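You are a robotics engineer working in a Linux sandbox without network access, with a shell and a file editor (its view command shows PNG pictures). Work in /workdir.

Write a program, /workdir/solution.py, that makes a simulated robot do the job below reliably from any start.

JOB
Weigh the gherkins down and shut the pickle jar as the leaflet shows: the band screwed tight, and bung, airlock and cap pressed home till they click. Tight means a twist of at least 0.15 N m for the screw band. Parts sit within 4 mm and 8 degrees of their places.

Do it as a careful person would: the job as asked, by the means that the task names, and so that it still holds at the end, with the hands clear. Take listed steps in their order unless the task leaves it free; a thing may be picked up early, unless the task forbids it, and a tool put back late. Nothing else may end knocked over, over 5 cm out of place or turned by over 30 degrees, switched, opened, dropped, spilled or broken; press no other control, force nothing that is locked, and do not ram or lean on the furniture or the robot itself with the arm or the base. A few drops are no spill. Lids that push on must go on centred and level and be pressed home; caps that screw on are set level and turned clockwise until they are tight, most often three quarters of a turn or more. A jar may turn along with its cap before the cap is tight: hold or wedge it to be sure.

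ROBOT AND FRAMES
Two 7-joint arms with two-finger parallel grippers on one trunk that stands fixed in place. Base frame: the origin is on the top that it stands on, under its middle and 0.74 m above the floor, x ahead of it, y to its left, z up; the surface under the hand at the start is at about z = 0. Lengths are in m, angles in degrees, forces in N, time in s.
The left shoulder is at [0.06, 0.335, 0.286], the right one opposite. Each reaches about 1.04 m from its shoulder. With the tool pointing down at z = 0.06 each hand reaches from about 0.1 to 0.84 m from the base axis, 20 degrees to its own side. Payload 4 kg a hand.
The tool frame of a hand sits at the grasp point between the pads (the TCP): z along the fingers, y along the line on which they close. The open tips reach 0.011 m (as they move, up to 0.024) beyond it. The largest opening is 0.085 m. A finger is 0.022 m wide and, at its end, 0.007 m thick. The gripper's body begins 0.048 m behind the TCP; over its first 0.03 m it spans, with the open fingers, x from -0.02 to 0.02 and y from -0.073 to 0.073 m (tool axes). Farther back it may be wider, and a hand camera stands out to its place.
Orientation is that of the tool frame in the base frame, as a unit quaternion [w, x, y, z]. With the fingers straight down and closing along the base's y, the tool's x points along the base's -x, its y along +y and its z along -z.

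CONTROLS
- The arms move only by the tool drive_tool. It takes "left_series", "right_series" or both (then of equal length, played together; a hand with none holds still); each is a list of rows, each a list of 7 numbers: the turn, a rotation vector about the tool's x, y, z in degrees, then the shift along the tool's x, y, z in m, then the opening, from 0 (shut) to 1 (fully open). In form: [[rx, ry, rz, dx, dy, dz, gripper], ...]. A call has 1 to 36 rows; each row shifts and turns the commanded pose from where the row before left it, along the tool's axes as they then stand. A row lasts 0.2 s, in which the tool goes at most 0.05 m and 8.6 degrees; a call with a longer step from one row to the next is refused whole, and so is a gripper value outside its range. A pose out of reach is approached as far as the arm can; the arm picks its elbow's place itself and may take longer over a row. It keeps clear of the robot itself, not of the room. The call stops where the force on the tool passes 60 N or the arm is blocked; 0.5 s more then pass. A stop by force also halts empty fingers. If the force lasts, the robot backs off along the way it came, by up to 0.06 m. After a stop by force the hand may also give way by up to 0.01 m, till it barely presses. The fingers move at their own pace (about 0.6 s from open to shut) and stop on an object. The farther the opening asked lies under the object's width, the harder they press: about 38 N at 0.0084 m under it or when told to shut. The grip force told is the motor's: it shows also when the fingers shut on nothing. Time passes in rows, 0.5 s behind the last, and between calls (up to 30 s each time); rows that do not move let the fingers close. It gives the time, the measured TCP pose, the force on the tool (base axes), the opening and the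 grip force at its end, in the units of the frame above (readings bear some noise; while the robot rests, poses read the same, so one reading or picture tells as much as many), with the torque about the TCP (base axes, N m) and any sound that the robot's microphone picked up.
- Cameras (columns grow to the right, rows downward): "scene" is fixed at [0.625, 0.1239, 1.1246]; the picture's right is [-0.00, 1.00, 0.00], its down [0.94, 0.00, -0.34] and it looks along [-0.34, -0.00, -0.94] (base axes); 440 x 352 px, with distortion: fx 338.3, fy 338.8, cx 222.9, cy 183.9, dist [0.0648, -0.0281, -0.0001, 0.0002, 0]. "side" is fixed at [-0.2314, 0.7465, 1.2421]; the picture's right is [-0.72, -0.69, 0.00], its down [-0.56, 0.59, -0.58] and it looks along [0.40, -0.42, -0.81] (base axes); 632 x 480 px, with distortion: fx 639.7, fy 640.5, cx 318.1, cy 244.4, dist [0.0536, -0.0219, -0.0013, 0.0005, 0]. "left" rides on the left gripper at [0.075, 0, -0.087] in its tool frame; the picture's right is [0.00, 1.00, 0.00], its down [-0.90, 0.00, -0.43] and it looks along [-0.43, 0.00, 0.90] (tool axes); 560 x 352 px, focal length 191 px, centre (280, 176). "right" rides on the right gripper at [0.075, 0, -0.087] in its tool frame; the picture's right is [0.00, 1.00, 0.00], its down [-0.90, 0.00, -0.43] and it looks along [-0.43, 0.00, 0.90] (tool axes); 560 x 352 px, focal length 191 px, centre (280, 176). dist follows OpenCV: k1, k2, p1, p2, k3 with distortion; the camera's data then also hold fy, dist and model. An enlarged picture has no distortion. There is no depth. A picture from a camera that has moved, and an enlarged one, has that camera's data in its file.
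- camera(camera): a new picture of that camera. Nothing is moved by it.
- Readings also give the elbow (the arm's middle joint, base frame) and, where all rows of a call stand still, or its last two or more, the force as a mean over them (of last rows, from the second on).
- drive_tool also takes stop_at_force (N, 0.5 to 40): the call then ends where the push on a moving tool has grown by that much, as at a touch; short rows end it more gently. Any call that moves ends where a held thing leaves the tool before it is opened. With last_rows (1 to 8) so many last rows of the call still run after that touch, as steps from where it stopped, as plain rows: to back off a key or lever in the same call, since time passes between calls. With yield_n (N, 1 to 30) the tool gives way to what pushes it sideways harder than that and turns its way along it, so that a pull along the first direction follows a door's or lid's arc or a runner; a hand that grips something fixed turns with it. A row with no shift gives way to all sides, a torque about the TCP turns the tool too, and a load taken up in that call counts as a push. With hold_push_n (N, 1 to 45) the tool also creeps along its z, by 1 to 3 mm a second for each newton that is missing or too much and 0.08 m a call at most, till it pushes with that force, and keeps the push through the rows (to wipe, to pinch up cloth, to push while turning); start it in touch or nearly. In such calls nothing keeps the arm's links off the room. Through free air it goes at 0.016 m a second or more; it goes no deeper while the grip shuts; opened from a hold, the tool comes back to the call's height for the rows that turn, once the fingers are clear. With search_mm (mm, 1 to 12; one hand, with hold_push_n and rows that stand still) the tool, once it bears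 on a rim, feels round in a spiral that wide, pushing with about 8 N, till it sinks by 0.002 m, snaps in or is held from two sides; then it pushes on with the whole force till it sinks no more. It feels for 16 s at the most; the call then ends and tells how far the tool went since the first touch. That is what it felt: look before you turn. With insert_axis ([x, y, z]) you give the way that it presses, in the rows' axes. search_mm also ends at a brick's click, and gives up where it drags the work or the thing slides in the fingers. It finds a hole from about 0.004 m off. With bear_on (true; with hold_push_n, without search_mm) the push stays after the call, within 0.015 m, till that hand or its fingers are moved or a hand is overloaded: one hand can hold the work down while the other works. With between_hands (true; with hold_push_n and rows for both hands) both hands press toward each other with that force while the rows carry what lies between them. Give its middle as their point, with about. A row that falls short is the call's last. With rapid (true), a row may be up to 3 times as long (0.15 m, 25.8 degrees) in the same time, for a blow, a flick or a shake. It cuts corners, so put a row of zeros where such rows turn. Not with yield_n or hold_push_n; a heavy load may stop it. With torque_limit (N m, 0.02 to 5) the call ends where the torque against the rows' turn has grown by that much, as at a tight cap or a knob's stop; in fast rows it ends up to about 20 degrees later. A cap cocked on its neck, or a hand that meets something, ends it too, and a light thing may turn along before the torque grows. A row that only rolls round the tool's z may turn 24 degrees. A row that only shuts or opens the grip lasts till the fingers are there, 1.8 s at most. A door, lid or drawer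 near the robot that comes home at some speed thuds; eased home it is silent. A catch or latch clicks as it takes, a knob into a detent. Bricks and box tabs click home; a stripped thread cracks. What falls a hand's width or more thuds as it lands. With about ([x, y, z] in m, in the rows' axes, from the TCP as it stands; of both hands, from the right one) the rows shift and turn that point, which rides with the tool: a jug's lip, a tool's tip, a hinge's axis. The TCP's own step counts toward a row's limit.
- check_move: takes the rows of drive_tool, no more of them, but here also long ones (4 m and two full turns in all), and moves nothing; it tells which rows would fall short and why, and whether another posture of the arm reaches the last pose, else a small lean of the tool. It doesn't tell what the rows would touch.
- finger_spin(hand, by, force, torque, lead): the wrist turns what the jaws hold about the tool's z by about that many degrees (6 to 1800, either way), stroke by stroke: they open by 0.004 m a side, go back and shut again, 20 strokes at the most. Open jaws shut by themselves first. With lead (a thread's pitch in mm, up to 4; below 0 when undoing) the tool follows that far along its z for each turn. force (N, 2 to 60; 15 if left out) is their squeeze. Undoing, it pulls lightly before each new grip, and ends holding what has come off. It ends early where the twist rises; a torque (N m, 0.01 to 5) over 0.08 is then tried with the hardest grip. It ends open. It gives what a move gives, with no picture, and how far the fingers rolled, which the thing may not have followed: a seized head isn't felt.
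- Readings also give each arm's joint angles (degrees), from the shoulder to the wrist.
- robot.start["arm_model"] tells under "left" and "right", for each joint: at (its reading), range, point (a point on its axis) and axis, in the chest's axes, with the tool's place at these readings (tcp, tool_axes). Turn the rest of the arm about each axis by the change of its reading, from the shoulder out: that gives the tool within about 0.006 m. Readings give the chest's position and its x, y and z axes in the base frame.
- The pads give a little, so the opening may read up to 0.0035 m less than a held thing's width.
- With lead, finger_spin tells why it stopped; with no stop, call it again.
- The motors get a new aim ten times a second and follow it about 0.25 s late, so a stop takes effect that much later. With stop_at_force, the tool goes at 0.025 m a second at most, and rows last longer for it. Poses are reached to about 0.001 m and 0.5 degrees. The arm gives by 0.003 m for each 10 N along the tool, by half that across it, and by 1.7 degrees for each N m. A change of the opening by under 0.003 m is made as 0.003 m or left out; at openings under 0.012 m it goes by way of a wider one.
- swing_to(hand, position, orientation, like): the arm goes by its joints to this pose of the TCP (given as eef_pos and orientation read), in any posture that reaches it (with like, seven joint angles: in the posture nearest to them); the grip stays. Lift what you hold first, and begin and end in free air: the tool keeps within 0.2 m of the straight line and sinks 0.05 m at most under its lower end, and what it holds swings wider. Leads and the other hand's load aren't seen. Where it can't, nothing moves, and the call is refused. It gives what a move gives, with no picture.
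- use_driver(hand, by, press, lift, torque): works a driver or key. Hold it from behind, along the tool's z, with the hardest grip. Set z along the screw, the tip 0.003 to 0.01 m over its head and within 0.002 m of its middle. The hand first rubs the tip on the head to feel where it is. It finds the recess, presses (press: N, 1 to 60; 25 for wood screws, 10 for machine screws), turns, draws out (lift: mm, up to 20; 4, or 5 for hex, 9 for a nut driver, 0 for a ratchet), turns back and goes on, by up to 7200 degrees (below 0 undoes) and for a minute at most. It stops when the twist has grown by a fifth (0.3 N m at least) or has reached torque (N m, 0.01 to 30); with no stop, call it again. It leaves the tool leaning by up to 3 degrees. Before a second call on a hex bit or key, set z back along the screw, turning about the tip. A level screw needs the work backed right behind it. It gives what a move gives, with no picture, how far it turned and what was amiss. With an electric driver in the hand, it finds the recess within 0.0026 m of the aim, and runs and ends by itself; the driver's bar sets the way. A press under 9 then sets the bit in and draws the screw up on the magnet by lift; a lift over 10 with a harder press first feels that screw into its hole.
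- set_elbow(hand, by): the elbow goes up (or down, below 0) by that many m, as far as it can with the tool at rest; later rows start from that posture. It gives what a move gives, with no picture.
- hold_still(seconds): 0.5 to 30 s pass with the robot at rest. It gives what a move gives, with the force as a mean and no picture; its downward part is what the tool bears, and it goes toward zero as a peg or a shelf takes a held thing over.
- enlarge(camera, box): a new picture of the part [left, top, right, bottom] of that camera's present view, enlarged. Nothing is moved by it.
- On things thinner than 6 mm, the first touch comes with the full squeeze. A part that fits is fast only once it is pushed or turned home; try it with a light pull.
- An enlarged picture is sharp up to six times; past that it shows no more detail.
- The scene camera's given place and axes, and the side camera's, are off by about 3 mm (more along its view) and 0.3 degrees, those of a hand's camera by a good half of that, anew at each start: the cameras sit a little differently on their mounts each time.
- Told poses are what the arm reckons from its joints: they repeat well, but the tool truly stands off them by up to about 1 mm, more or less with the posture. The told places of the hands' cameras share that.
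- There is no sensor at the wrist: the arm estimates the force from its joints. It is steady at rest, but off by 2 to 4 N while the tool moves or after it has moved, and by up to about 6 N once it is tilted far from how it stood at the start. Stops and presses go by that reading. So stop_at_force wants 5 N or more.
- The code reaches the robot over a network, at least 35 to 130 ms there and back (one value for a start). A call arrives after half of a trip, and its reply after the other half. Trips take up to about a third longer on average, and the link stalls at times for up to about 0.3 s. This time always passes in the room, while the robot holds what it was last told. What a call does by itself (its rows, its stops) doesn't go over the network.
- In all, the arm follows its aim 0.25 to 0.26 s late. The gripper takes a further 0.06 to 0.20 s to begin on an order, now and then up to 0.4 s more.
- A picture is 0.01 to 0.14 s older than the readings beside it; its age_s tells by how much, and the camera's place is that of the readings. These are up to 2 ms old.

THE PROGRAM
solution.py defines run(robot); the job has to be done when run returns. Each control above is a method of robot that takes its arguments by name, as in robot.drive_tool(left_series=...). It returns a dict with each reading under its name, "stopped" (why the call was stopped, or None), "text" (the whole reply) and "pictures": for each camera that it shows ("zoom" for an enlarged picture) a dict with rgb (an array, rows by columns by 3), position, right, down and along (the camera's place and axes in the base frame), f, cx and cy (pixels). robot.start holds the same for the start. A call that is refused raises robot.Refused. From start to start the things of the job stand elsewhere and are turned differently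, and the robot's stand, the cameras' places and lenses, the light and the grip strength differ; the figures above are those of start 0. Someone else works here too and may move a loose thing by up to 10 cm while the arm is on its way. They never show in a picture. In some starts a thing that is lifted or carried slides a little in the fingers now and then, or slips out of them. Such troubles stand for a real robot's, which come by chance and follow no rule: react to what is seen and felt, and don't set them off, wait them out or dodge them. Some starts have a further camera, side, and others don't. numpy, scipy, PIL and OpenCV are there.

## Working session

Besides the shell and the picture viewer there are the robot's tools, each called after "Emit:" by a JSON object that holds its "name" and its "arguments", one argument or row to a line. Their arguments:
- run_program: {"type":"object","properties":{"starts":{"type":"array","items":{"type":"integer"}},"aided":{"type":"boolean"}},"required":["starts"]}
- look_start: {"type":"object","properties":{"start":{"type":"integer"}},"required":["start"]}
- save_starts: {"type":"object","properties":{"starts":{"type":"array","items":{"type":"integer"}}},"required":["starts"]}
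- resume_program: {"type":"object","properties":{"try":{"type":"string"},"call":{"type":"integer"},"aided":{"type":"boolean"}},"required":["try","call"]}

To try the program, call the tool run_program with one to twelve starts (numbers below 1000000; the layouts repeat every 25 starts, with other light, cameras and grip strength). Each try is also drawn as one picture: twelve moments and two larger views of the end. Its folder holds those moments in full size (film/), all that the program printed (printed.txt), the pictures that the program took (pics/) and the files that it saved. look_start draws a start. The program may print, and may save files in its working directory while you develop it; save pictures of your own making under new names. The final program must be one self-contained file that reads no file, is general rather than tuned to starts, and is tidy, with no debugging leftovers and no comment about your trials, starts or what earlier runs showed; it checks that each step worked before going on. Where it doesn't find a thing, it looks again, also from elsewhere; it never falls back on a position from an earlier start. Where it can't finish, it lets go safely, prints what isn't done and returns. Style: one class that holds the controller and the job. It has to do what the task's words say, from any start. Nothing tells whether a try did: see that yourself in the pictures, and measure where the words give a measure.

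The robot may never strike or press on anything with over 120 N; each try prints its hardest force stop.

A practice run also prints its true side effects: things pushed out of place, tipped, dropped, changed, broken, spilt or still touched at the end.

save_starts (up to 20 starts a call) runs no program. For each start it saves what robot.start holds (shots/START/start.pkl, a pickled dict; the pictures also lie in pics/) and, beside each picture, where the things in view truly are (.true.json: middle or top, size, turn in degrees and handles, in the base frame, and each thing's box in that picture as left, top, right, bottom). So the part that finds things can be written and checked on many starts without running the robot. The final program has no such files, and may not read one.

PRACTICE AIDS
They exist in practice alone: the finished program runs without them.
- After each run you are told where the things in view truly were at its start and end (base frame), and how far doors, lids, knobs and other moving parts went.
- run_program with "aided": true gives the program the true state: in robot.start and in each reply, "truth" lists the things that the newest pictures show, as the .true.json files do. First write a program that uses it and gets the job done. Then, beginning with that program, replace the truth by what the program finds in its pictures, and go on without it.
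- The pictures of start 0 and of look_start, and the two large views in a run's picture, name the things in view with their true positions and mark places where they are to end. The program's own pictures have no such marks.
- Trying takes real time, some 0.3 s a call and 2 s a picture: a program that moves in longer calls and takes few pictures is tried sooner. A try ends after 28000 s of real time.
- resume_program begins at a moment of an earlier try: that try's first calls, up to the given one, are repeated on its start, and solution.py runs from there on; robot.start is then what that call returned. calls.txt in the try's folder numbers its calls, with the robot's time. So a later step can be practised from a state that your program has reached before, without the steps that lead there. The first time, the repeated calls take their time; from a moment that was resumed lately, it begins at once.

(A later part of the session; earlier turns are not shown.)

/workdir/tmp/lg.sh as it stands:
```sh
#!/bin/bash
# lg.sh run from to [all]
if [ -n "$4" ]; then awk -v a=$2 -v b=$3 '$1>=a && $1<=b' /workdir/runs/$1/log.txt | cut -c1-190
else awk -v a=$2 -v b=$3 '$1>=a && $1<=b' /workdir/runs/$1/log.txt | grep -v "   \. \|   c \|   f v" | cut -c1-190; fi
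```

```bash
cd /workdir && tmp/lg.sh 056_start66 488 628 a | grep -v "= plan" | cut -c1-170
```

```text
 488       . drive r (435.6,-128.4,64.1 y21 t178.8) F [ 2.  -1.  -1.6] w20.1/8  Mz-0.02
 490        f v490 [1.0, 0.4, 0.4, 0.4, 0.6, 0.7] su 0.46 [-0.  -0.2 -0.5  0.   0.8 -0.1]
 490        f v490 [1.0, 0.4, 0.4, 0.4, 0.6, 0.7] su 0.67 [ 0.3  0.  -0.7 -0.   1.2 -0. ]
 490        f v490 [1.0, 0.4, 0.4, 0.4, 0.6, 0.7] su 0.61 [ 0.1 -0.  -0.5  0.   1.  -0. ]
 490        f v490 [0.4, 0.4, 4.0, 0.4, 1.0, 0.7] su 0.59 [ 0.5  0.2 -1.3 -0.   1.   0. ]
 490        f v490 [0.4, 0.4, 4.0, 0.4, 1.0, 0.7] su 0.69 [ 0.5  0.1 -1.3 -0.   1.  -0.1]
 490        f v490 [0.4, 0.4, 4.0, 0.4, 1.0, 0.7] su 0.61 [ 0.3 -0.  -0.9  0.   1.3 -0. ]
 490        f v490 [1.2, 0.4, 5.0, 0.6, 8.0, 1.0] su 0.58 [ 0.5 -0.1 -1.1  0.   1.5 -0.2]
 490        f v490 [1.2, 0.4, 5.0, 0.6, 8.0, 1.0] su 0.72 [-0.3  0.1  1.6 -0.1  5.6 -0.1]
 490        f v490 [1.2, 0.4, 5.0, 0.6, 8.0, 1.0] su 0.78 [-0.6  0.1  2.1  0.1  5.7 -0.1]
 490    = measure_hold -> None bung(456.5,-120.4,35.5 y-158 t66.9)T(447,-124,40 f19 y101 t63)
 490   = pick bung -> True 
 490   { lower bung
 491       . swing r (266.2,-218.8,323.2 y-29 t137.2) F [ 1.7 -0.2 -1.8] w20.1/8  [ -4  11  -2 107  25  97  22]
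 492       . swing r (251.0,-166.4,275.9 y-46 t114.0) F [-0.7  1.6 -0.5] w20.1/8  [ -4  29  -1 114  36  96  22]
 494        f v494 [3.0, 3.0, 0.5, 0.0, 0.0, 3.0] su 0.64 [ 1.   0.6  1.1  0.   0.  -0.6]
 494        f v494 [1.2, 1.2, 0.0, 0.0, 0.0, 0.0] su 0.46 [ 0.2 -0.6  0.   0.   0.   0. ]
 494    = sight -> True (294.2,-91.0,0.0 y4 t0.0)T(294,-92,88 f0 y-93 t0)
 495       . swing r (307.3,-101.6,249.9 y-46 t114.2) F [ 0.   0.2 -2.3] w20.1/8  [  4  37  -1 104  43  94  28]
 497        f v497 [1.0, 0.4, 0.4, 0.4, 0.6, 0.7] su 0.66 [-1.2 -0.1 -0.3  0.   0.3 -0. ]
 497        f v497 [1.0, 0.4, 0.4, 0.4, 0.6, 0.7] su 0.66 [-1.1 -0.3 -0.4  0.   0.3 -0.2]
 497        f v497 [1.0, 0.4, 0.4, 0.4, 0.6, 0.7] su 0.84 [-1.1 -0.4 -0.4  0.1  0.3 -0.3]
 497        f v497 [0.4, 0.4, 4.0, 0.4, 1.0, 0.7] su 0.68 [ 0.1 -0.1 -1.2  0.   0.3  0. ]
 497        f v497 [0.4, 0.4, 4.0, 0.4, 1.0, 0.7] su 0.67 [ 0.2 -0.3 -1.2  0.1  0.2  0.1]
 497        f v497 [0.4, 0.4, 4.0, 0.4, 1.0, 0.7] su 0.84 [ 0.2 -0.4 -1.2  0.2  0.2  0.1]
 497        f v497 [1.2, 0.4, 5.0, 0.6, 8.0, 1.0] su 0.67 [ 0.8 -0.2 -5.   0.1 -5.3 -0.3]
 497        f v497 [1.2, 0.4, 5.0, 0.6, 8.0, 1.0] su 0.77 [ 0.9 -0.4 -5.   0.1 -5.3 -0.4]
 497        f v497 [1.2, 0.4, 5.0, 0.6, 8.0, 1.0] su 0.81 [-0.8 -0.4 -1.1  0.2 -0.1 -0.3]
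 497    = measure_hold -> None bung(295.7,-89.3,219.0 y135 t0.3)T(296,-90,229 f217 y22 t3)
 498       . drive r (307.9,-102.4,236.2 y-45 t114.1) F [ 1.1  0.4 -2.2] w25.5/40  Mz0.20
 499       . drive r (307.2,-102.3,227.6 y-46 t113.7) F [ 1.2 -0.6 -1.8] w25.5/40  Mz0.13
 500       . drive r (307.4,-101.2,229.0 y-46 t113.7) F [ 1.5 -0.6 -2. ] w25.5/40  Mz0.08
 501       . drive r (308.0,-102.6,229.4 y-46 t114.2) F [ 1.3 -1.2 -2.1] w25.5/39  Mz-0.06
 502       . drive r (307.2,-102.5,227.8 y-46 t113.7) F [ 0.7 -1.5 -2.2] w25.5/40  Mz-0.15
 503        . drive r (306.9,-103.1,222.6 y-46 t113.8) F [-0.4 -4.   0.1] w25.5/40 STOP Mz-0.14
 504        . drive r (306.9,-103.1,222.6 y-46 t113.8) F [-1.  -4.1 -0.4] w25.5/40 STOP Mz-0.08
 504    = feel right -> 0.01606 (295.0,-90.8,192.0 y135 t0.2)
 505      >> drive_tool ['the right tool went since the first touch: [0.0003, -0.0027, -0.0061]', 'stopped in row 8 (right hand): it sank and bears again, or is held from
 505       . drive r (307.2,-105.9,216.5 y-45 t109.5) F [-0.2 -1.  -0.8] w25.5/40 STOP Mz-0.01
 506       . drive r (307.1,-105.9,216.5 y-45 t109.5) F [-0.2 -1.2 -1.4] w25.5/40  Mz-0.05
 507       . drive r (307.5,-102.3,248.7 y-46 t114.1) F [-0.7 -1.2 -1. ] w25.5/40  Mz-0.27
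 509        f v509 [1.0, 0.4, 0.4, 0.4, 0.6, 0.7] su 0.63 [-0.1  0.6 -0.3 -0.1  0.3  0.4]
 509        f v509 [1.0, 0.4, 0.4, 0.4, 0.6, 0.7] su 0.61 [-0.1  0.5 -0.2 -0.1  0.3  0.4]
 509        f v509 [1.0, 0.4, 0.4, 0.4, 0.6, 0.7] su 0.59 [-0.  -0.2 -0.3 -0.   0.2  0.2]
 509        f v509 [0.4, 0.4, 4.0, 0.4, 1.0, 0.7] su 0.62 [ 0.2  0.7 -0.2 -0.2  0.3 -0.1]
 509        f v509 [0.4, 0.4, 4.0, 0.4, 1.0, 0.7] su 0.61 [ 0.2  0.5 -0.2 -0.2  0.3 -0.1]
 509        f v509 [0.4, 0.4, 4.0, 0.4, 1.0, 0.7] su 0.59 [ 0.2 -0.2 -0.2 -0.1  0.3  0. ]
 509        f v509 [1.2, 0.4, 5.0, 0.6, 8.0, 1.0] su 0.60 [ 1.2  0.5 -3.  -0.1 -2.8  0.2]
 509        f v509 [1.2, 0.4, 5.0, 0.6, 8.0, 1.0] su 0.70 [ 2.2 -0.1 -5.4 -0.  -6.  -0. ]
 509        f v509 [1.2, 0.4, 5.0, 0.6, 8.0, 1.0] su 0.82 [ 2.2  0.1 -5.4 -0.  -6.   0.1]
 509    = measure_hold -> None bung(298.1,-92.4,218.5 y135 t5.9)T(296,-91,228 f216 y23 t2)
 510       . swing r (265.0,-158.4,270.1 y-45 t119.6) F [ 0.  -1.2 -0.6] w25.5/40  [ -2  27   0 112  36  93  26]
 512        f v512 [3.0, 3.0, 0.5, 0.0, 0.0, 3.0] su 0.78 [ 0.5 -0.7  1.3  0.   0.   0.8]
 512        f v512 [1.2, 1.2, 0.0, 0.0, 0.0, 0.0] su 0.30 [ 0.2 -0.5  0.   0.   0.   0. ]
 512    = sight -> True (294.7,-91.7,0.0 y4 t0.0)T(294,-92,88 f0 y-93 t0)
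 513       . swing r (303.2,-97.7,248.6 y-45 t119.9) F [-0.7  0.7  0.1] w25.5/40  [  5  33   0 106  42  89  31]
 515        f v515 [1.0, 0.4, 0.4, 0.4, 0.6, 0.7] su 0.79 [ 0.1  0.2 -0.1 -0.   0.   0.1]
 515        f v515 [1.0, 0.4, 0.4, 0.4, 0.6, 0.7] su 0.69 [ 0.1 -0.3 -0.2  0.   0.  -0.2]
 515        f v515 [1.0, 0.4, 0.4, 0.4, 0.6, 0.7] su 0.79 [ 0.1 -0.2 -0.2 -0.   0.  -0.1]
 515        f v515 [0.4, 0.4, 4.0, 0.4, 1.0, 0.7] su 0.78 [ 0.1  0.2 -0.  -0.   0.   0. ]
 515        f v515 [0.4, 0.4, 4.0, 0.4, 1.0, 0.7] su 0.70 [ 0.2 -0.4 -0.   0.1  0.  -0.1]
 515        f v515 [0.4, 0.4, 4.0, 0.4, 1.0, 0.7] su 0.79 [ 0.2 -0.2 -0.   0.   0.  -0.1]
 515        f v515 [1.2, 0.4, 5.0, 0.6, 8.0, 1.0] su 0.77 [ 0.2  0.2 -0.4 -0.  -0.2  0.1]
 515        f v515 [1.2, 0.4, 5.0, 0.6, 8.0, 1.0] su 0.69 [ 0.3 -0.  -0.6 -0.  -0.2 -0. ]
 515        f v515 [1.2, 0.4, 5.0, 0.6, 8.0, 1.0] su 0.77 [ 0.3 -0.2 -0.6 -0.  -0.2 -0.1]
 515    = measure_hold -> None bung(296.3,-90.5,217.6 y135 t0.2)T(293,-88,227 f214 y22 t5)
 516       . drive r (303.2,-97.8,236.4 y-46 t119.6) F [-1.5  0.1 -1.4] w25.5/40  Mz0.05
 517       . drive r (302.8,-98.1,229.6 y-45 t120.1) F [-0.9  0.1 -3. ] w25.5/40  Mz0.03
 518       . drive r (304.2,-98.3,229.5 y-47 t119.9) F [-1.6  0.  -2.8] w25.5/40  Mz-0.20
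 519       . drive r (303.0,-98.3,228.2 y-46 t119.5) F [-1.   0.1 -1.6] w25.5/40  Mz-0.10
 520       . drive r (302.9,-98.3,229.4 y-45 t120.1) F [-1.4 -0.3 -2.6] w25.5/40  Mz-0.28
 521        . drive r (303.4,-98.4,225.3 y-45 t120.1) F [-1.5 -0.9 -1.6] w25.5/39 STOP Mz-0.17
 522        . drive r (303.4,-98.7,225.0 y-45 t120.1) F [-1.  -0.6 -1.3] w25.5/40 STOP Mz-0.14
 522    = feel right -> 0.01781 (296.5,-91.1,193.8 y135 t0.3)
 523      >> drive_tool ['the right tool went since the first touch: [0.0012, -0.0018, -0.0053]', 'stopped in row 8 (right hand): it sank and bears again, or is held from
 523       . drive r (304.8,-100.7,219.6 y-46 t118.4) F [-1.1  0.2 -1.6] w25.8/40 STOP Mz-0.02
 524       . drive r (304.8,-100.7,219.6 y-46 t118.4) F [-1.   0.3 -2. ] w25.8/40  Mz-0.01
 525       . drive r (303.0,-97.7,249.1 y-46 t119.8) F [-0.5  0.6 -2.7] w25.8/40  Mz-0.18
 527        f v527 [1.0, 0.4, 0.4, 0.4, 0.6, 0.7] su 0.51 [-0.  -0.2 -0.2 -0.   0.1 -0. ]
 527        f v527 [1.0, 0.4, 0.4, 0.4, 0.6, 0.7] su 0.58 [ 0.4  0.1 -0.4 -0.   0.7  0. ]
 527        f v527 [1.0, 0.4, 0.4, 0.4, 0.6, 0.7] su 0.57 [-0.1  0.1 -0.1 -0.   0.1  0.1]
 527        f v527 [0.4, 0.4, 4.0, 0.4, 1.0, 0.7] su 0.64 [ 0.1 -0.2  0.4 -0.   2.  -0. ]
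 527        f v527 [0.4, 0.4, 4.0, 0.4, 1.0, 0.7] su 0.62 [ 0.2  0.   0.4 -0.1  2.  -0. ]
 527        f v527 [0.4, 0.4, 4.0, 0.4, 1.0, 0.7] su 0.69 [ 0.   0.1  0.4 -0.1  2.   0.1]
 527        f v527 [1.2, 0.4, 5.0, 0.6, 8.0, 1.0] su 0.68 [ 0.4 -0.3  0.6 -0.   2.8  0.1]
 527        f v527 [1.2, 0.4, 5.0, 0.6, 8.0, 1.0] su 0.64 [ 0.5  0.   0.2 -0.1  2.4  0.1]
 527        f v527 [1.2, 0.4, 5.0, 0.6, 8.0, 1.0] su 0.73 [ 0.2  0.1  1.  -0.   3.1  0.3]
 527    = measure_hold -> None bung(296.3,-90.7,217.4 y135 t1.8)T(293,-88,227 f214 y22 t6)
 528       . swing r (267.5,-160.9,269.6 y-46 t118.0) F [-0.7 -0.3 -0.9] w25.8/40  [ -2  28  -2 112  36  94  25]
 530        f v530 [3.0, 3.0, 0.5, 0.0, 0.0, 3.0] su 0.75 [-0.1  0.   1.5  0.   0.   0. ]
 530        f v530 [1.2, 1.2, 0.0, 0.0, 0.0, 0.0] su 0.46 [ 0.1 -0.3  0.   0.   0.   0. ]
 530    = sight -> True (294.6,-91.7,0.0 y5 t0.0)T(294,-92,88 f0 y-93 t0)
 531       . swing r (303.8,-97.4,248.5 y-46 t117.9) F [-0.7  0.6 -1.3] w25.8/40  [  4  34   1 106  42  90  30]
 533        f v533 [1.0, 0.4, 0.4, 0.4, 0.6, 0.7] su 0.67 [-0.1 -0.1 -0.  -0.   0.2  0.1]
 533        f v533 [1.0, 0.4, 0.4, 0.4, 0.6, 0.7] su 0.62 [-0.   0.1 -0.1 -0.   0.2  0.1]
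 533        f v533 [1.0, 0.4, 0.4, 0.4, 0.6, 0.7] su 0.71 [-0.1  0.2  0.1 -0.   0.3  0.2]
 533        f v533 [0.4, 0.4, 4.0, 0.4, 1.0, 0.7] su 0.66 [-0.  -0.1 -0.1 -0.   0.3 -0. ]
 533        f v533 [0.4, 0.4, 4.0, 0.4, 1.0, 0.7] su 0.62 [ 0.   0.2 -0.  -0.1  0.3 -0. ]
 533        f v533 [0.4, 0.4, 4.0, 0.4, 1.0, 0.7] su 0.71 [-0.1  0.2 -0.1 -0.1  0.3  0.1]
 533        f v533 [1.2, 0.4, 5.0, 0.6, 8.0, 1.0] su 0.67 [-0.1 -0.1  0.2 -0.   0.6  0.1]
 533        f v533 [1.2, 0.4, 5.0, 0.6, 8.0, 1.0] su 0.62 [ 0.   0.1 -0.1 -0.   0.4  0.2]
 533        f v533 [1.2, 0.4, 5.0, 0.6, 8.0, 1.0] su 0.72 [-0.3  0.2  0.7 -0.1  1.   0.2]
 533    = measure_hold -> None bung(296.5,-90.4,217.7 y135 t0.4)T(294,-88,227 f215 y22 t4)
 534       . drive r (304.8,-98.2,236.6 y-45 t117.3) F [-0.3  1.8 -0.7] w25.8/39  Mz0.16
 535       . drive r (305.0,-98.4,228.8 y-45 t117.8) F [ 0.6  0.5 -1.1] w25.8/40  Mz0.15
 536       . drive r (305.0,-98.4,229.1 y-45 t117.8) F [ 0.8  0.4 -1.2] w25.8/40  Mz0.18
 537       . drive r (304.1,-97.9,229.0 y-46 t117.6) F [ 0.4  1.1 -1.3] w25.8/39  Mz0.08
 538       . drive r (304.9,-98.3,229.2 y-45 t117.3) F [ 0.6  1.5 -1.9] w25.8/40  Mz0.20
 539        . drive r (304.8,-98.1,225.1 y-45 t117.7) F [ 0.8  0.7 -0.6] w25.8/40 STOP Mz0.19
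 540        . drive r (305.0,-98.4,224.9 y-45 t117.8) F [ 1.6  0.2 -0.8] w25.8/40 STOP Mz0.18
 540    = feel right -> 0.01786 (297.6,-90.7,193.8 y135 t0.3)
 541      >> drive_tool ['the right tool went since the first touch: [0.0007, -0.0026, -0.0057]', 'stopped in row 8 (right hand): it sank and bears again, or is held from
 541       . drive r (305.4,-100.9,218.9 y-45 t115.9) F [ 0.   1.4 -2.2] w25.8/40 STOP Mz0.10
 542       . drive r (305.4,-100.9,218.9 y-45 t115.9) F [-0.2  1.5 -2.6] w25.8/40  Mz0.08
 543       . drive r (304.8,-98.2,249.3 y-45 t117.8) F [-0.1  0.4 -3.4] w25.8/40  Mz-0.06
 545        f v545 [1.0, 0.4, 0.4, 0.4, 0.6, 0.7] su 0.62 [ 0.3 -0.5 -0.4  0.   0.8 -0.3]
 545        f v545 [1.0, 0.4, 0.4, 0.4, 0.6, 0.7] su 0.69 [ 0.3 -0.2 -0.4  0.   0.7 -0.3]
 545        f v545 [1.0, 0.4, 0.4, 0.4, 0.6, 0.7] su 0.68 [-0.1 -0.2  0.3  0.  -0.6 -0.2]
 545        f v545 [0.4, 0.4, 4.0, 0.4, 1.0, 0.7] su 0.62 [ 0.3 -0.5  0.2  0.1  1.5 -0.1]
 545        f v545 [0.4, 0.4, 4.0, 0.4, 1.0, 0.7] su 0.56 [-0.  -0.3 -0.   0.1 -0.6 -0.1]
 545        f v545 [0.4, 0.4, 4.0, 0.4, 1.0, 0.7] su 0.69 [ 0.1 -0.2  0.2  0.1  1.4 -0. ]
 545        f v545 [1.2, 0.4, 5.0, 0.6, 8.0, 1.0] su 0.64 [ 0.3 -0.5  0.2  0.   2.3 -0.4]
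 545        f v545 [1.2, 0.4, 5.0, 0.6, 8.0, 1.0] su 0.69 [ 0.4 -0.2 -0.   0.   2.1 -0.4]
 545        f v545 [1.2, 0.4, 5.0, 0.6, 8.0, 1.0] su 0.75 [ 0.  -0.2  1.2  0.   3.5 -0.2]
 545    = measure_hold -> None bung(297.7,-90.8,217.4 y135 t3.6)T(294,-88,227 f215 y23 t5)
 546       . swing r (252.1,-166.5,276.8 y-45 t114.2) F [ 0.2 -1.  -4. ] w25.8/39  [ -5  29  -1 114  36  96  22]
 548        f v548 [3.0, 3.0, 0.5, 0.0, 0.0, 3.0] su 0.61 [-0.2  0.5  1.1  0.   0.  -0.5]
 548        f v548 [1.2, 1.2, 0.0, 0.0, 0.0, 0.0] su 0.57 [ 0.3 -0.4  0.   0.   0.   0. ]
 548    = sight -> True (294.4,-91.2,0.0 y4 t0.0)T(294,-92,88 f0 y-93 t0)
 549       . swing r (303.6,-97.4,248.7 y-45 t114.1) F [-1.6 -0.4 -0.6] w25.8/40  [  4  37   0 105  44  93  28]
 551        f v551 [1.0, 0.4, 0.4, 0.4, 0.6, 0.7] su 0.71 [-0.1 -0.1 -0.1 -0.  -0.1  0.1]
 551        f v551 [1.0, 0.4, 0.4, 0.4, 0.6, 0.7] su 0.69 [-0.1  0.1 -0.1 -0.  -0.2  0.1]
 551        f v551 [1.0, 0.4, 0.4, 0.4, 0.6, 0.7] su 0.81 [-0.2  0.3  0.   0.  -0.2  0.1]
 551        f v551 [0.4, 0.4, 4.0, 0.4, 1.0, 0.7] su 0.70 [ 0.1 -0.1 -0.2 -0.1 -0.2  0. ]
 551        f v551 [0.4, 0.4, 4.0, 0.4, 1.0, 0.7] su 0.65 [ 0.1  0.3 -0.1 -0.1 -0.1 -0. ]
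 551        f v551 [0.4, 0.4, 4.0, 0.4, 1.0, 0.7] su 0.80 [-0.   0.3 -0.1 -0.1 -0.2  0.1]
 551        f v551 [1.2, 0.4, 5.0, 0.6, 8.0, 1.0] su 0.63 [ 0.2  0.  -1.3 -0.  -1.7 -0. ]
 551        f v551 [1.2, 0.4, 5.0, 0.6, 8.0, 1.0] su 0.68 [ 1.3  0.2 -0.9 -0.   2.7  0.2]
 551        f v551 [1.2, 0.4, 5.0, 0.6, 8.0, 1.0] su 0.78 [-0.2  0.3  0.1  0.  -0.1  0.2]
 551    = measure_hold -> None bung(294.8,-88.9,218.0 y135 t0.2)T(292,-87,228 f217 y22 t2)
 552       . drive r (304.1,-97.8,235.6 y-45 t114.1) F [-1.2 -0.8 -0.9] w25.8/40  Mz-0.08
 553       . drive r (304.3,-97.8,228.6 y-45 t114.5) F [-0.2 -1.1 -1.3] w25.8/40  Mz-0.04
 554       . drive r (304.4,-97.8,228.8 y-45 t114.5) F [-0.1 -1.2 -1.2] w25.8/40  Mz-0.05
 555       . drive r (303.6,-97.5,228.7 y-46 t114.4) F [ 0.2 -0.6 -1.7] w25.8/40  Mz0.01
 556       . drive r (303.8,-97.7,228.5 y-46 t114.1) F [ 0.2 -0.6 -1.7] w25.8/40  Mz-0.05
 557        . drive r (304.1,-97.8,224.3 y-45 t114.1) F [ 0.7 -0.7 -0.4] w25.8/40 STOP Mz0.06
 558        . drive r (304.3,-98.0,224.3 y-45 t114.1) F [ 0.7 -0.7 -0.3] w25.8/40 STOP Mz0.04
 558    = feel right -> 0.01766 (295.5,-89.2,193.7 y135 t0.2)
 559      >> drive_tool ['the right tool went since the first touch: [0.0027, -0.0055, -0.0063]', 'stopped in row 8 (right hand): it sank and bears again, or is held from
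 559       . drive r (307.1,-103.7,217.6 y-46 t112.1) F [-0.9  1.1  1.2] w25.8/40 STOP Mz0.03
 560       . drive r (307.1,-103.7,217.6 y-46 t112.1) F [-1.3  0.7  1.1] w25.8/40  Mz0.01
 561       . drive r (304.4,-97.9,249.4 y-45 t114.3) F [-0.7 -0.3  0.4] w25.8/40  Mz-0.23
 563        f v563 [1.0, 0.4, 0.4, 0.4, 0.6, 0.7] su 0.46 [ 0.3  0.2  0.2 -0.  -0.5  0. ]
 563        f v563 [1.0, 0.4, 0.4, 0.4, 0.6, 0.7] su 0.72 [ 1.  -0.2 -0.3 -0.   0.7 -0. ]
 563        f v563 [1.0, 0.4, 0.4, 0.4, 0.6, 0.7] su 0.59 [ 0.4 -0.1  0.2  0.  -0.2 -0.1]
 563        f v563 [0.4, 0.4, 4.0, 0.4, 1.0, 0.7] su 0.55 [-0.3 -0.5 -0.3  0.2 -2.4 -0. ]
 563        f v563 [0.4, 0.4, 4.0, 0.4, 1.0, 0.7] su 0.56 [-0.3  0.  -0.2  0.1 -2.4 -0. ]
 563        f v563 [0.4, 0.4, 4.0, 0.4, 1.0, 0.7] su 0.64 [-0.4 -0.1 -0.3  0.1 -2.4 -0. ]
 563        f v563 [1.2, 0.4, 5.0, 0.6, 8.0, 1.0] su 0.71 [ 0.2 -0.3 -2.1  0.  -5.9 -0.4]
 563        f v563 [1.2, 0.4, 5.0, 0.6, 8.0, 1.0] su 0.78 [ 0.3 -0.1 -2.3 -0.  -6.  -0.2]
 563        f v563 [1.2, 0.4, 5.0, 0.6, 8.0, 1.0] su 0.80 [-0.1 -0.1 -1.6  0.1 -5.7 -0.2]
 563    = measure_hold -> None bung(295.0,-88.4,219.1 y135 t5.7)T(293,-87,229 f217 y22 t1)
 564       . swing r (265.4,-157.9,270.2 y-45 t120.2) F [0.4 0.4 0.2] w25.8/39  [ -2  26   0 112  36  93  26]
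 566        f v566 [3.0, 3.0, 0.5, 0.0, 0.0, 3.0] su 0.77 [ 0.3 -0.3  1.2  0.   0.   0.3]
 566        f v566 [1.2, 1.2, 0.0, 0.0, 0.0, 0.0] su 0.52 [ 0.1 -0.5  0.   0.   0.   0. ]
 566    = sight -> True (294.7,-91.5,0.0 y4 t0.0)T(294,-92,88 f0 y-93 t0)
 567       . swing r (302.6,-97.8,248.9 y-45 t120.0) F [-0.7  0.9  0.6] w25.8/40  [  5  33   0 106  42  89  31]
 569        f v569 [1.0, 0.4, 0.4, 0.4, 0.6, 0.7] su 0.74 [ 0.2  0.1 -0.1 -0.   0.1  0. ]
 569        f v569 [1.0, 0.4, 0.4, 0.4, 0.6, 0.7] su 0.68 [ 0.3 -0.2 -0.2 -0.   0.1 -0.1]
 569        f v569 [1.0, 0.4, 0.4, 0.4, 0.6, 0.7] su 0.74 [ 0.2 -0.3 -0.1  0.   0.1 -0.1]
 569        f v569 [0.4, 0.4, 4.0, 0.4, 1.0, 0.7] su 0.72 [ 0.2  0.1  0.1 -0.   0.1  0. ]
 569        f v569 [0.4, 0.4, 4.0, 0.4, 1.0, 0.7] su 0.67 [ 0.2 -0.2  0.2  0.   0.1 -0.1]
 569        f v569 [0.4, 0.4, 4.0, 0.4, 1.0, 0.7] su 0.74 [ 0.1 -0.3  0.2  0.   0.1  0. ]
 569        f v569 [1.2, 0.4, 5.0, 0.6, 8.0, 1.0] su 0.73 [ 0.4  0.  -0.6 -0.  -0.2  0. ]
 569        f v569 [1.2, 0.4, 5.0, 0.6, 8.0, 1.0] su 0.77 [ 0.6 -0.2 -0.9 -0.  -0.3 -0.2]
 569        f v569 [1.2, 0.4, 5.0, 0.6, 8.0, 1.0] su 0.70 [-0.1 -0.3  1.7 -0.   2.7 -0.1]
 569    = measure_hold -> None bung(295.8,-91.0,217.8 y135 t0.3)T(293,-89,227 f215 y23 t5)
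 570       . drive r (303.0,-98.1,236.1 y-46 t119.8) F [-0.7  0.7 -0.8] w25.8/40  Mz0.17
 571       . drive r (302.3,-99.0,229.2 y-46 t119.8) F [-1.   0.1  0.8] w25.8/40  Mz0.00
 572       . drive r (302.4,-98.2,228.9 y-46 t119.7) F [-0.9 -0.8  0.4] w25.8/40  Mz0.05
 573       . drive r (302.3,-99.0,229.2 y-45 t120.2) F [-1.4 -0.7  0.1] w25.8/40  Mz0.00
 574       . drive r (302.9,-98.5,229.0 y-45 t119.5) F [-0.5 -1.7 -0.7] w25.8/40  Mz-0.21
 575        . drive r (302.9,-98.3,225.8 y-45 t119.5) F [ 0.4 -1.1  0.5] w25.8/40 STOP Mz-0.02
 576        . drive r (303.0,-98.1,225.9 y-46 t120.2) F [ 1.5 -0.9 -0.1] w25.8/40 STOP Mz-0.03
 576    = feel right -> 0.01869 (296.2,-90.8,194.6 y135 t0.3)
 577      >> drive_tool ['the right tool went since the first touch: [0.0021, -0.003, -0.0066]', 'stopped in row 8 (right hand): it sank and bears again, or is held from 
 577       . drive r (304.8,-101.2,218.7 y-46 t116.6) F [-0.3 -0.7  1.3] w25.8/40 STOP Mz0.00
 578       . drive r (304.8,-101.2,218.7 y-46 t116.6) F [-0.4 -0.8  1. ] w25.8/40  Mz-0.02
 579       . drive r (302.0,-98.1,250.1 y-46 t119.9) F [-1.3  1.2 -1.7] w25.8/40  Mz-0.15
 581        f v581 [1.0, 0.4, 0.4, 0.4, 0.6, 0.7] su 0.53 [-0.   0.2  0.1 -0.   0.1  0.2]
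 581        f v581 [1.0, 0.4, 0.4, 0.4, 0.6, 0.7] su 0.54 [ 0.   0.   0.   0.   0.1 -0.1]
 581        f v581 [1.0, 0.4, 0.4, 0.4, 0.6, 0.7] su 0.61 [-0.  -0.1  0.1  0.   0.1 -0.1]
 581        f v581 [0.4, 0.4, 4.0, 0.4, 1.0, 0.7] su 0.70 [ 0.2  0.2  0.1 -0.1  2.1  0.1]
 581        f v581 [0.4, 0.4, 4.0, 0.4, 1.0, 0.7] su 0.66 [ 0.4 -0.   0.1 -0.1  2.1 -0. ]
 581        f v581 [0.4, 0.4, 4.0, 0.4, 1.0, 0.7] su 0.71 [ 0.2 -0.1  0.1 -0.   2.1  0.1]
 581        f v581 [1.2, 0.4, 5.0, 0.6, 8.0, 1.0] su 0.68 [ 0.3  0.2  0.3 -0.   3.3  0.3]
 581        f v581 [1.2, 0.4, 5.0, 0.6, 8.0, 1.0] su 0.72 [ 0.6 -0.1 -0.5 -0.1  2.5  0. ]
 581        f v581 [1.2, 0.4, 5.0, 0.6, 8.0, 1.0] su 0.74 [ 0.1 -0.1  1.3 -0.   4.5  0.1]
 581    = measure_hold -> None bung(296.1,-91.8,218.5 y135 t1.9)T(293,-89,228 f215 y22 t7)
 581   = lower bung -> False 
 581   { put_aside
 582       . swing r (389.5,-190.9,319.3 y-46 t119.7) F [ 0.1 -0.3 -2.1] w25.8/40  [ -6  36   0  83  36 110  37]
 583       . swing r (465.7,-146.3,79.8 y120 t178.7) F [ 0.3 -0.2 -1.8] w25.8/40  [ 23  35   2 105  -4  39 -92]
 584        . drive r (466.0,-146.8,34.0 y120 t178.9) F [ 0.5 -1.7 -1.4] w25.8/39 STOP Mz0.11
 585        . drive r (466.0,-146.9,34.0 y120 t178.9) F [ 0.8 -1.8 -1.3] w25.8/40 STOP Mz0.11
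 585    = feel right -> 0.006255 (454.5,-128.0,10.1 y-60 t61.0)
 586       . drive r (466.0,-146.9,33.9 y120 t178.9) F [ 0.9 -1.5 -1.6] w25.8/7  Mz0.11
 587       . drive r (466.0,-146.9,33.9 y120 t178.9) F [ 0.8 -1.5 -1.6] w42.5/0  Mz0.10
 588       . drive r (466.5,-146.9,84.2 y120 t178.9) F [ 1.3 -0.9 -2.7] w42.5/0  Mz-0.05
 588   = put_aside -> None 
 588   { pick bung
 589       . drive r (466.5,-146.9,83.7 y120 t178.9) F [ 1.4 -0.9 -2.8] w85.3/0  Mz-0.06
 590       . swing r (502.2,-209.1,66.7 y120 t123.9) F [-1.3  0.   0.5] w85.3/0  [ -12   63    3   76   37   85 -148]
 592        f v592 [4.0, 4.0, 0.5, 0.3, 0.3, 7.0] su 0.89 [ 2.2 -1.9 -0.8  0.1  0.  -0.5]
 592    = measure right bung -> True (456.4,-129.1,5.2 y-60 t61.1)T(459,-136,11 f-11 y-161 t63)
 593       . drive r (502.1,-209.1,66.6 y120 t124.1) F [-1.1  0.   0.5] w42.5/0  Mz-0.17
 594       . swing r (503.2,-212.4,65.6 y119 t124.1) F [-1.9  0.3  0. ] w42.5/0  [ -12   63    3   76   37   85 -148]
 595        . drive r (484.0,-178.3,40.8 y120 t123.5) F [-0.5  1.5 -0.4] w42.5/0  Mz0.11
 596         . drive r (473.8,-158.6,24.0 y119 t123.9) F [ 0.1  0.7 -0.2] w42.5/0  Mz0.12
 596     = feel right -> 0.001622 
 597        . drive r (473.8,-158.6,24.0 y119 t123.9) F [0.  0.5 0. ] w20.1/8  Mz0.09
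 597    = close_on right -> True 
 598       . drive r (473.6,-158.5,54.4 y119 t124.0) F [-0.6  0.2 -2. ] w20.1/8  Mz-0.21
 600        f v600 [1.0, 0.4, 0.4, 0.4, 0.6, 0.7] su 0.59 [ 1.9  0.1  0.6 -0.   0.6  0. ]
 600        f v600 [1.0, 0.4, 0.4, 0.4, 0.6, 0.7] su 0.50 [ 1.8  0.2  0.6 -0.   0.8  0.1]
 600        f v600 [1.0, 0.4, 0.4, 0.4, 0.6, 0.7] su 0.33 [ 1.9  0.2  0.4 -0.   0.7  0. ]
 600        f v600 [0.4, 0.4, 4.0, 0.4, 1.0, 0.7] su 0.50 [ 0.7  0.1 -2.7  0.   0.5  0.1]
 600        f v600 [0.4, 0.4, 4.0, 0.4, 1.0, 0.7] su 0.45 [ 0.5  0.1 -2.6 -0.   1.1  0.1]
 600        f v600 [0.4, 0.4, 4.0, 0.4, 1.0, 0.7] su 0.32 [ 0.3  0.1 -2.7 -0.   1.3  0.1]
 600        f v600 [1.2, 0.4, 5.0, 0.6, 8.0, 1.0] su 0.75 [ 0.9  0.1  2.1 -0.1  1.5  0. ]
 600        f v600 [1.2, 0.4, 5.0, 0.6, 8.0, 1.0] su 0.85 [ 0.5  0.1  2.8 -0.1  1.7 -0.1]
 600        f v600 [1.2, 0.4, 5.0, 0.6, 8.0, 1.0] su 0.83 [ 0.   0.2  3.5 -0.1  1.9 -0.1]
 600    = measure_hold -> None bung(455.5,-126.1,34.8 y-61 t62.9)T(460,-134,41 f20 y-161 t63)
 600   = pick bung -> True 
 600   { lower bung
 601       . swing r (420.5,-125.6,358.3 y45 t173.5) F [ 2.  -2.3 -3.3] w20.1/8  [ 32  19  -1  75  -1  93 -15]
 602       . swing r (260.1,-125.3,298.3 y45 t173.6) F [ 1.7 -1.3 -1.7] w20.1/8  [ 40   3   5 105   0  78   1]
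 604        f v604 [3.0, 3.0, 0.5, 0.0, 0.0, 3.0] su 0.86 [-0.5 -0.9  0.3  0.   0.   0.2]
 604        f v604 [1.2, 1.2, 0.0, 0.0, 0.0, 0.0] su 0.81 [-0.6 -0.7  0.   0.   0.   0. ]
 604    = sight -> True (294.1,-92.3,0.0 y5 t0.0)T(294,-92,88 f0 y-93 t0)
 605       . swing r (295.0,-91.7,259.7 y45 t173.0) F [ 2.6 -1.8 -1.7] w20.1/8  [ 44  12   1 103   0  72   0]
 607        f v607 [1.0, 0.4, 0.4, 0.4, 0.6, 0.7] su 0.63 [ 1.2  0.2 -0.  -0.  -0.   0. ]
 607        f v607 [1.0, 0.4, 0.4, 0.4, 0.6, 0.7] su 0.67 [ 0.7  0.2  0.6 -0.   0.1 -0. ]
 607        f v607 [1.0, 0.4, 0.4, 0.4, 0.6, 0.7] su 0.48 [ 0.7  0.3  0.6 -0.1  0.1  0.1]
 607        f v607 [0.4, 0.4, 4.0, 0.4, 1.0, 0.7] su 0.60 [ 0.4  0.2  1.5  0.  -2.1  0.1]
 607        f v607 [0.4, 0.4, 4.0, 0.4, 1.0, 0.7] su 0.83 [ 0.1  0.2  1.8  0.  -2.  -0. ]
 607        f v607 [0.4, 0.4, 4.0, 0.4, 1.0, 0.7] su 0.78 [-0.3  0.2  2.3 -0.  -1.8 -0. ]
 607        f v607 [1.2, 0.4, 5.0, 0.6, 8.0, 1.0] su 0.70 [ 0.8  0.2  1.3  0.  -2.6  0.1]
 607        f v607 [1.2, 0.4, 5.0, 0.6, 8.0, 1.0] su 0.83 [ 0.4  0.2  1.9 -0.  -2.5 -0. ]
 607        f v607 [1.2, 0.4, 5.0, 0.6, 8.0, 1.0] su 0.84 [-0.4  0.2  3.3 -0.1 -3.4 -0. ]
 607    = measure_hold -> None bung(294.5,-92.8,216.0 y-135 t2.0)T(295,-92,227 f216 y113 t2)
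 608       . drive r (294.4,-91.6,248.9 y45 t175.2) F [ 1.9 -2.3 -0.4] w25.5/33  Mz0.15
 609       . drive r (294.6,-91.6,241.9 y45 t175.4) F [ 2.9 -2.1 -1.1] w25.5/35  Mz0.18
 610       . drive r (294.4,-91.5,242.1 y45 t175.1) F [ 3.3 -2.2 -0.7] w25.5/35  Mz0.21
 611       . drive r (294.1,-92.5,240.7 y45 t175.1) F [ 2.2 -2.4 -1. ] w25.5/35  Mz0.14
 612       . drive r (294.7,-91.7,242.3 y45 t175.4) F [ 1.8 -2.1 -0.8] w25.5/36  Mz0.09
 613        . drive r (294.3,-92.2,234.2 y45 t175.1) F [ 2.1 -1.5 -0.5] w25.5/35 STOP Mz0.04
 614        . drive r (294.3,-92.2,234.3 y45 t175.2) F [ 1.9 -2.  -0.2] w25.5/35 STOP Mz0.09
 614    = feel right -> 0.0146 (294.8,-92.1,190.6 y-135 t0.1)
 615      >> drive_tool ['the right tool went since the first touch: [-0.0014, 0.002, -0.0046]', 'stopped in row 8 (right hand): it sank and bears again, or is held from 
 615       . drive r (293.2,-90.1,229.6 y44 t174.6) F [ 2.5  0.2 -1.1] w25.5/35 STOP Mz0.09
 616       . drive r (293.2,-90.1,229.6 y44 t174.6) F [ 2.8  0.5 -1.4] w25.5/36  Mz0.08
 616   = lower bung -> True 
 617      . drive r (293.2,-90.1,229.6 y44 t174.6) F [ 2.8  0.4 -1.8] w25.8/10  Mz0.12
 618      . drive r (293.2,-90.1,229.6 y44 t174.6) F [ 3.   0.6 -1.6] w40.5/0  Mz0.12
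 619      . drive r (292.8,-90.0,280.4 y44 t174.6) F [ 1.6 -1.3 -1. ] w40.5/0  Mz-0.15
 619   { press right bung 0
 620       . swing r (295.2,-91.7,251.8 y60 t179.9) F [ 1.1 -0.8 -0.6] w40.5/0  [ 42   8   4 109  -1  63 -14]
 621       . drive r (295.1,-91.8,251.4 y60 t179.9) F [ 1.4 -0.9 -0.3] w0.0/28  Mz0.05
 622       . drive r (294.8,-91.6,242.2 y60 t179.9) F [ 0.5 -1.2 -0.9] w0.0/28  Mz0.19
 623        . drive r (295.1,-91.9,233.2 y60 t179.9) F [ 2.  -1.7 -0.1] w0.0/28 STOP Mz0.33
 624        . drive r (295.1,-92.2,232.9 y60 t179.9) F [ 2.1 -1.6  0.3] w0.0/28 STOP Mz0.21
 624    = feel right -> 0.01067 
 625       . drive r (294.9,-92.2,232.3 y60 t179.9) F [ 1.1 -5.2 15.6] w0.0/30  Mz0.18
 626      >> drive_tool ['heard: snap']
 626       . drive r (295.2,-92.4,226.3 y60 t179.8) F [ 0.6 -5.  23.3] w0.0/30  Mz0.14
 627       . drive r (294.7,-92.3,226.4 y60 t180.0) F [ 2.8 -2.9  3.9] w0.0/29  Mz0.12
 628       . drive r (295.0,-91.3,250.0 y60 t179.8) F [ 0.4 -0.3 -0.9] w0.0/29  Mz-0.04
 628   = press right bung -> True 
 628  = fit_part bung -> None 
 628  { fit_part cup
 628   { pick cup
```

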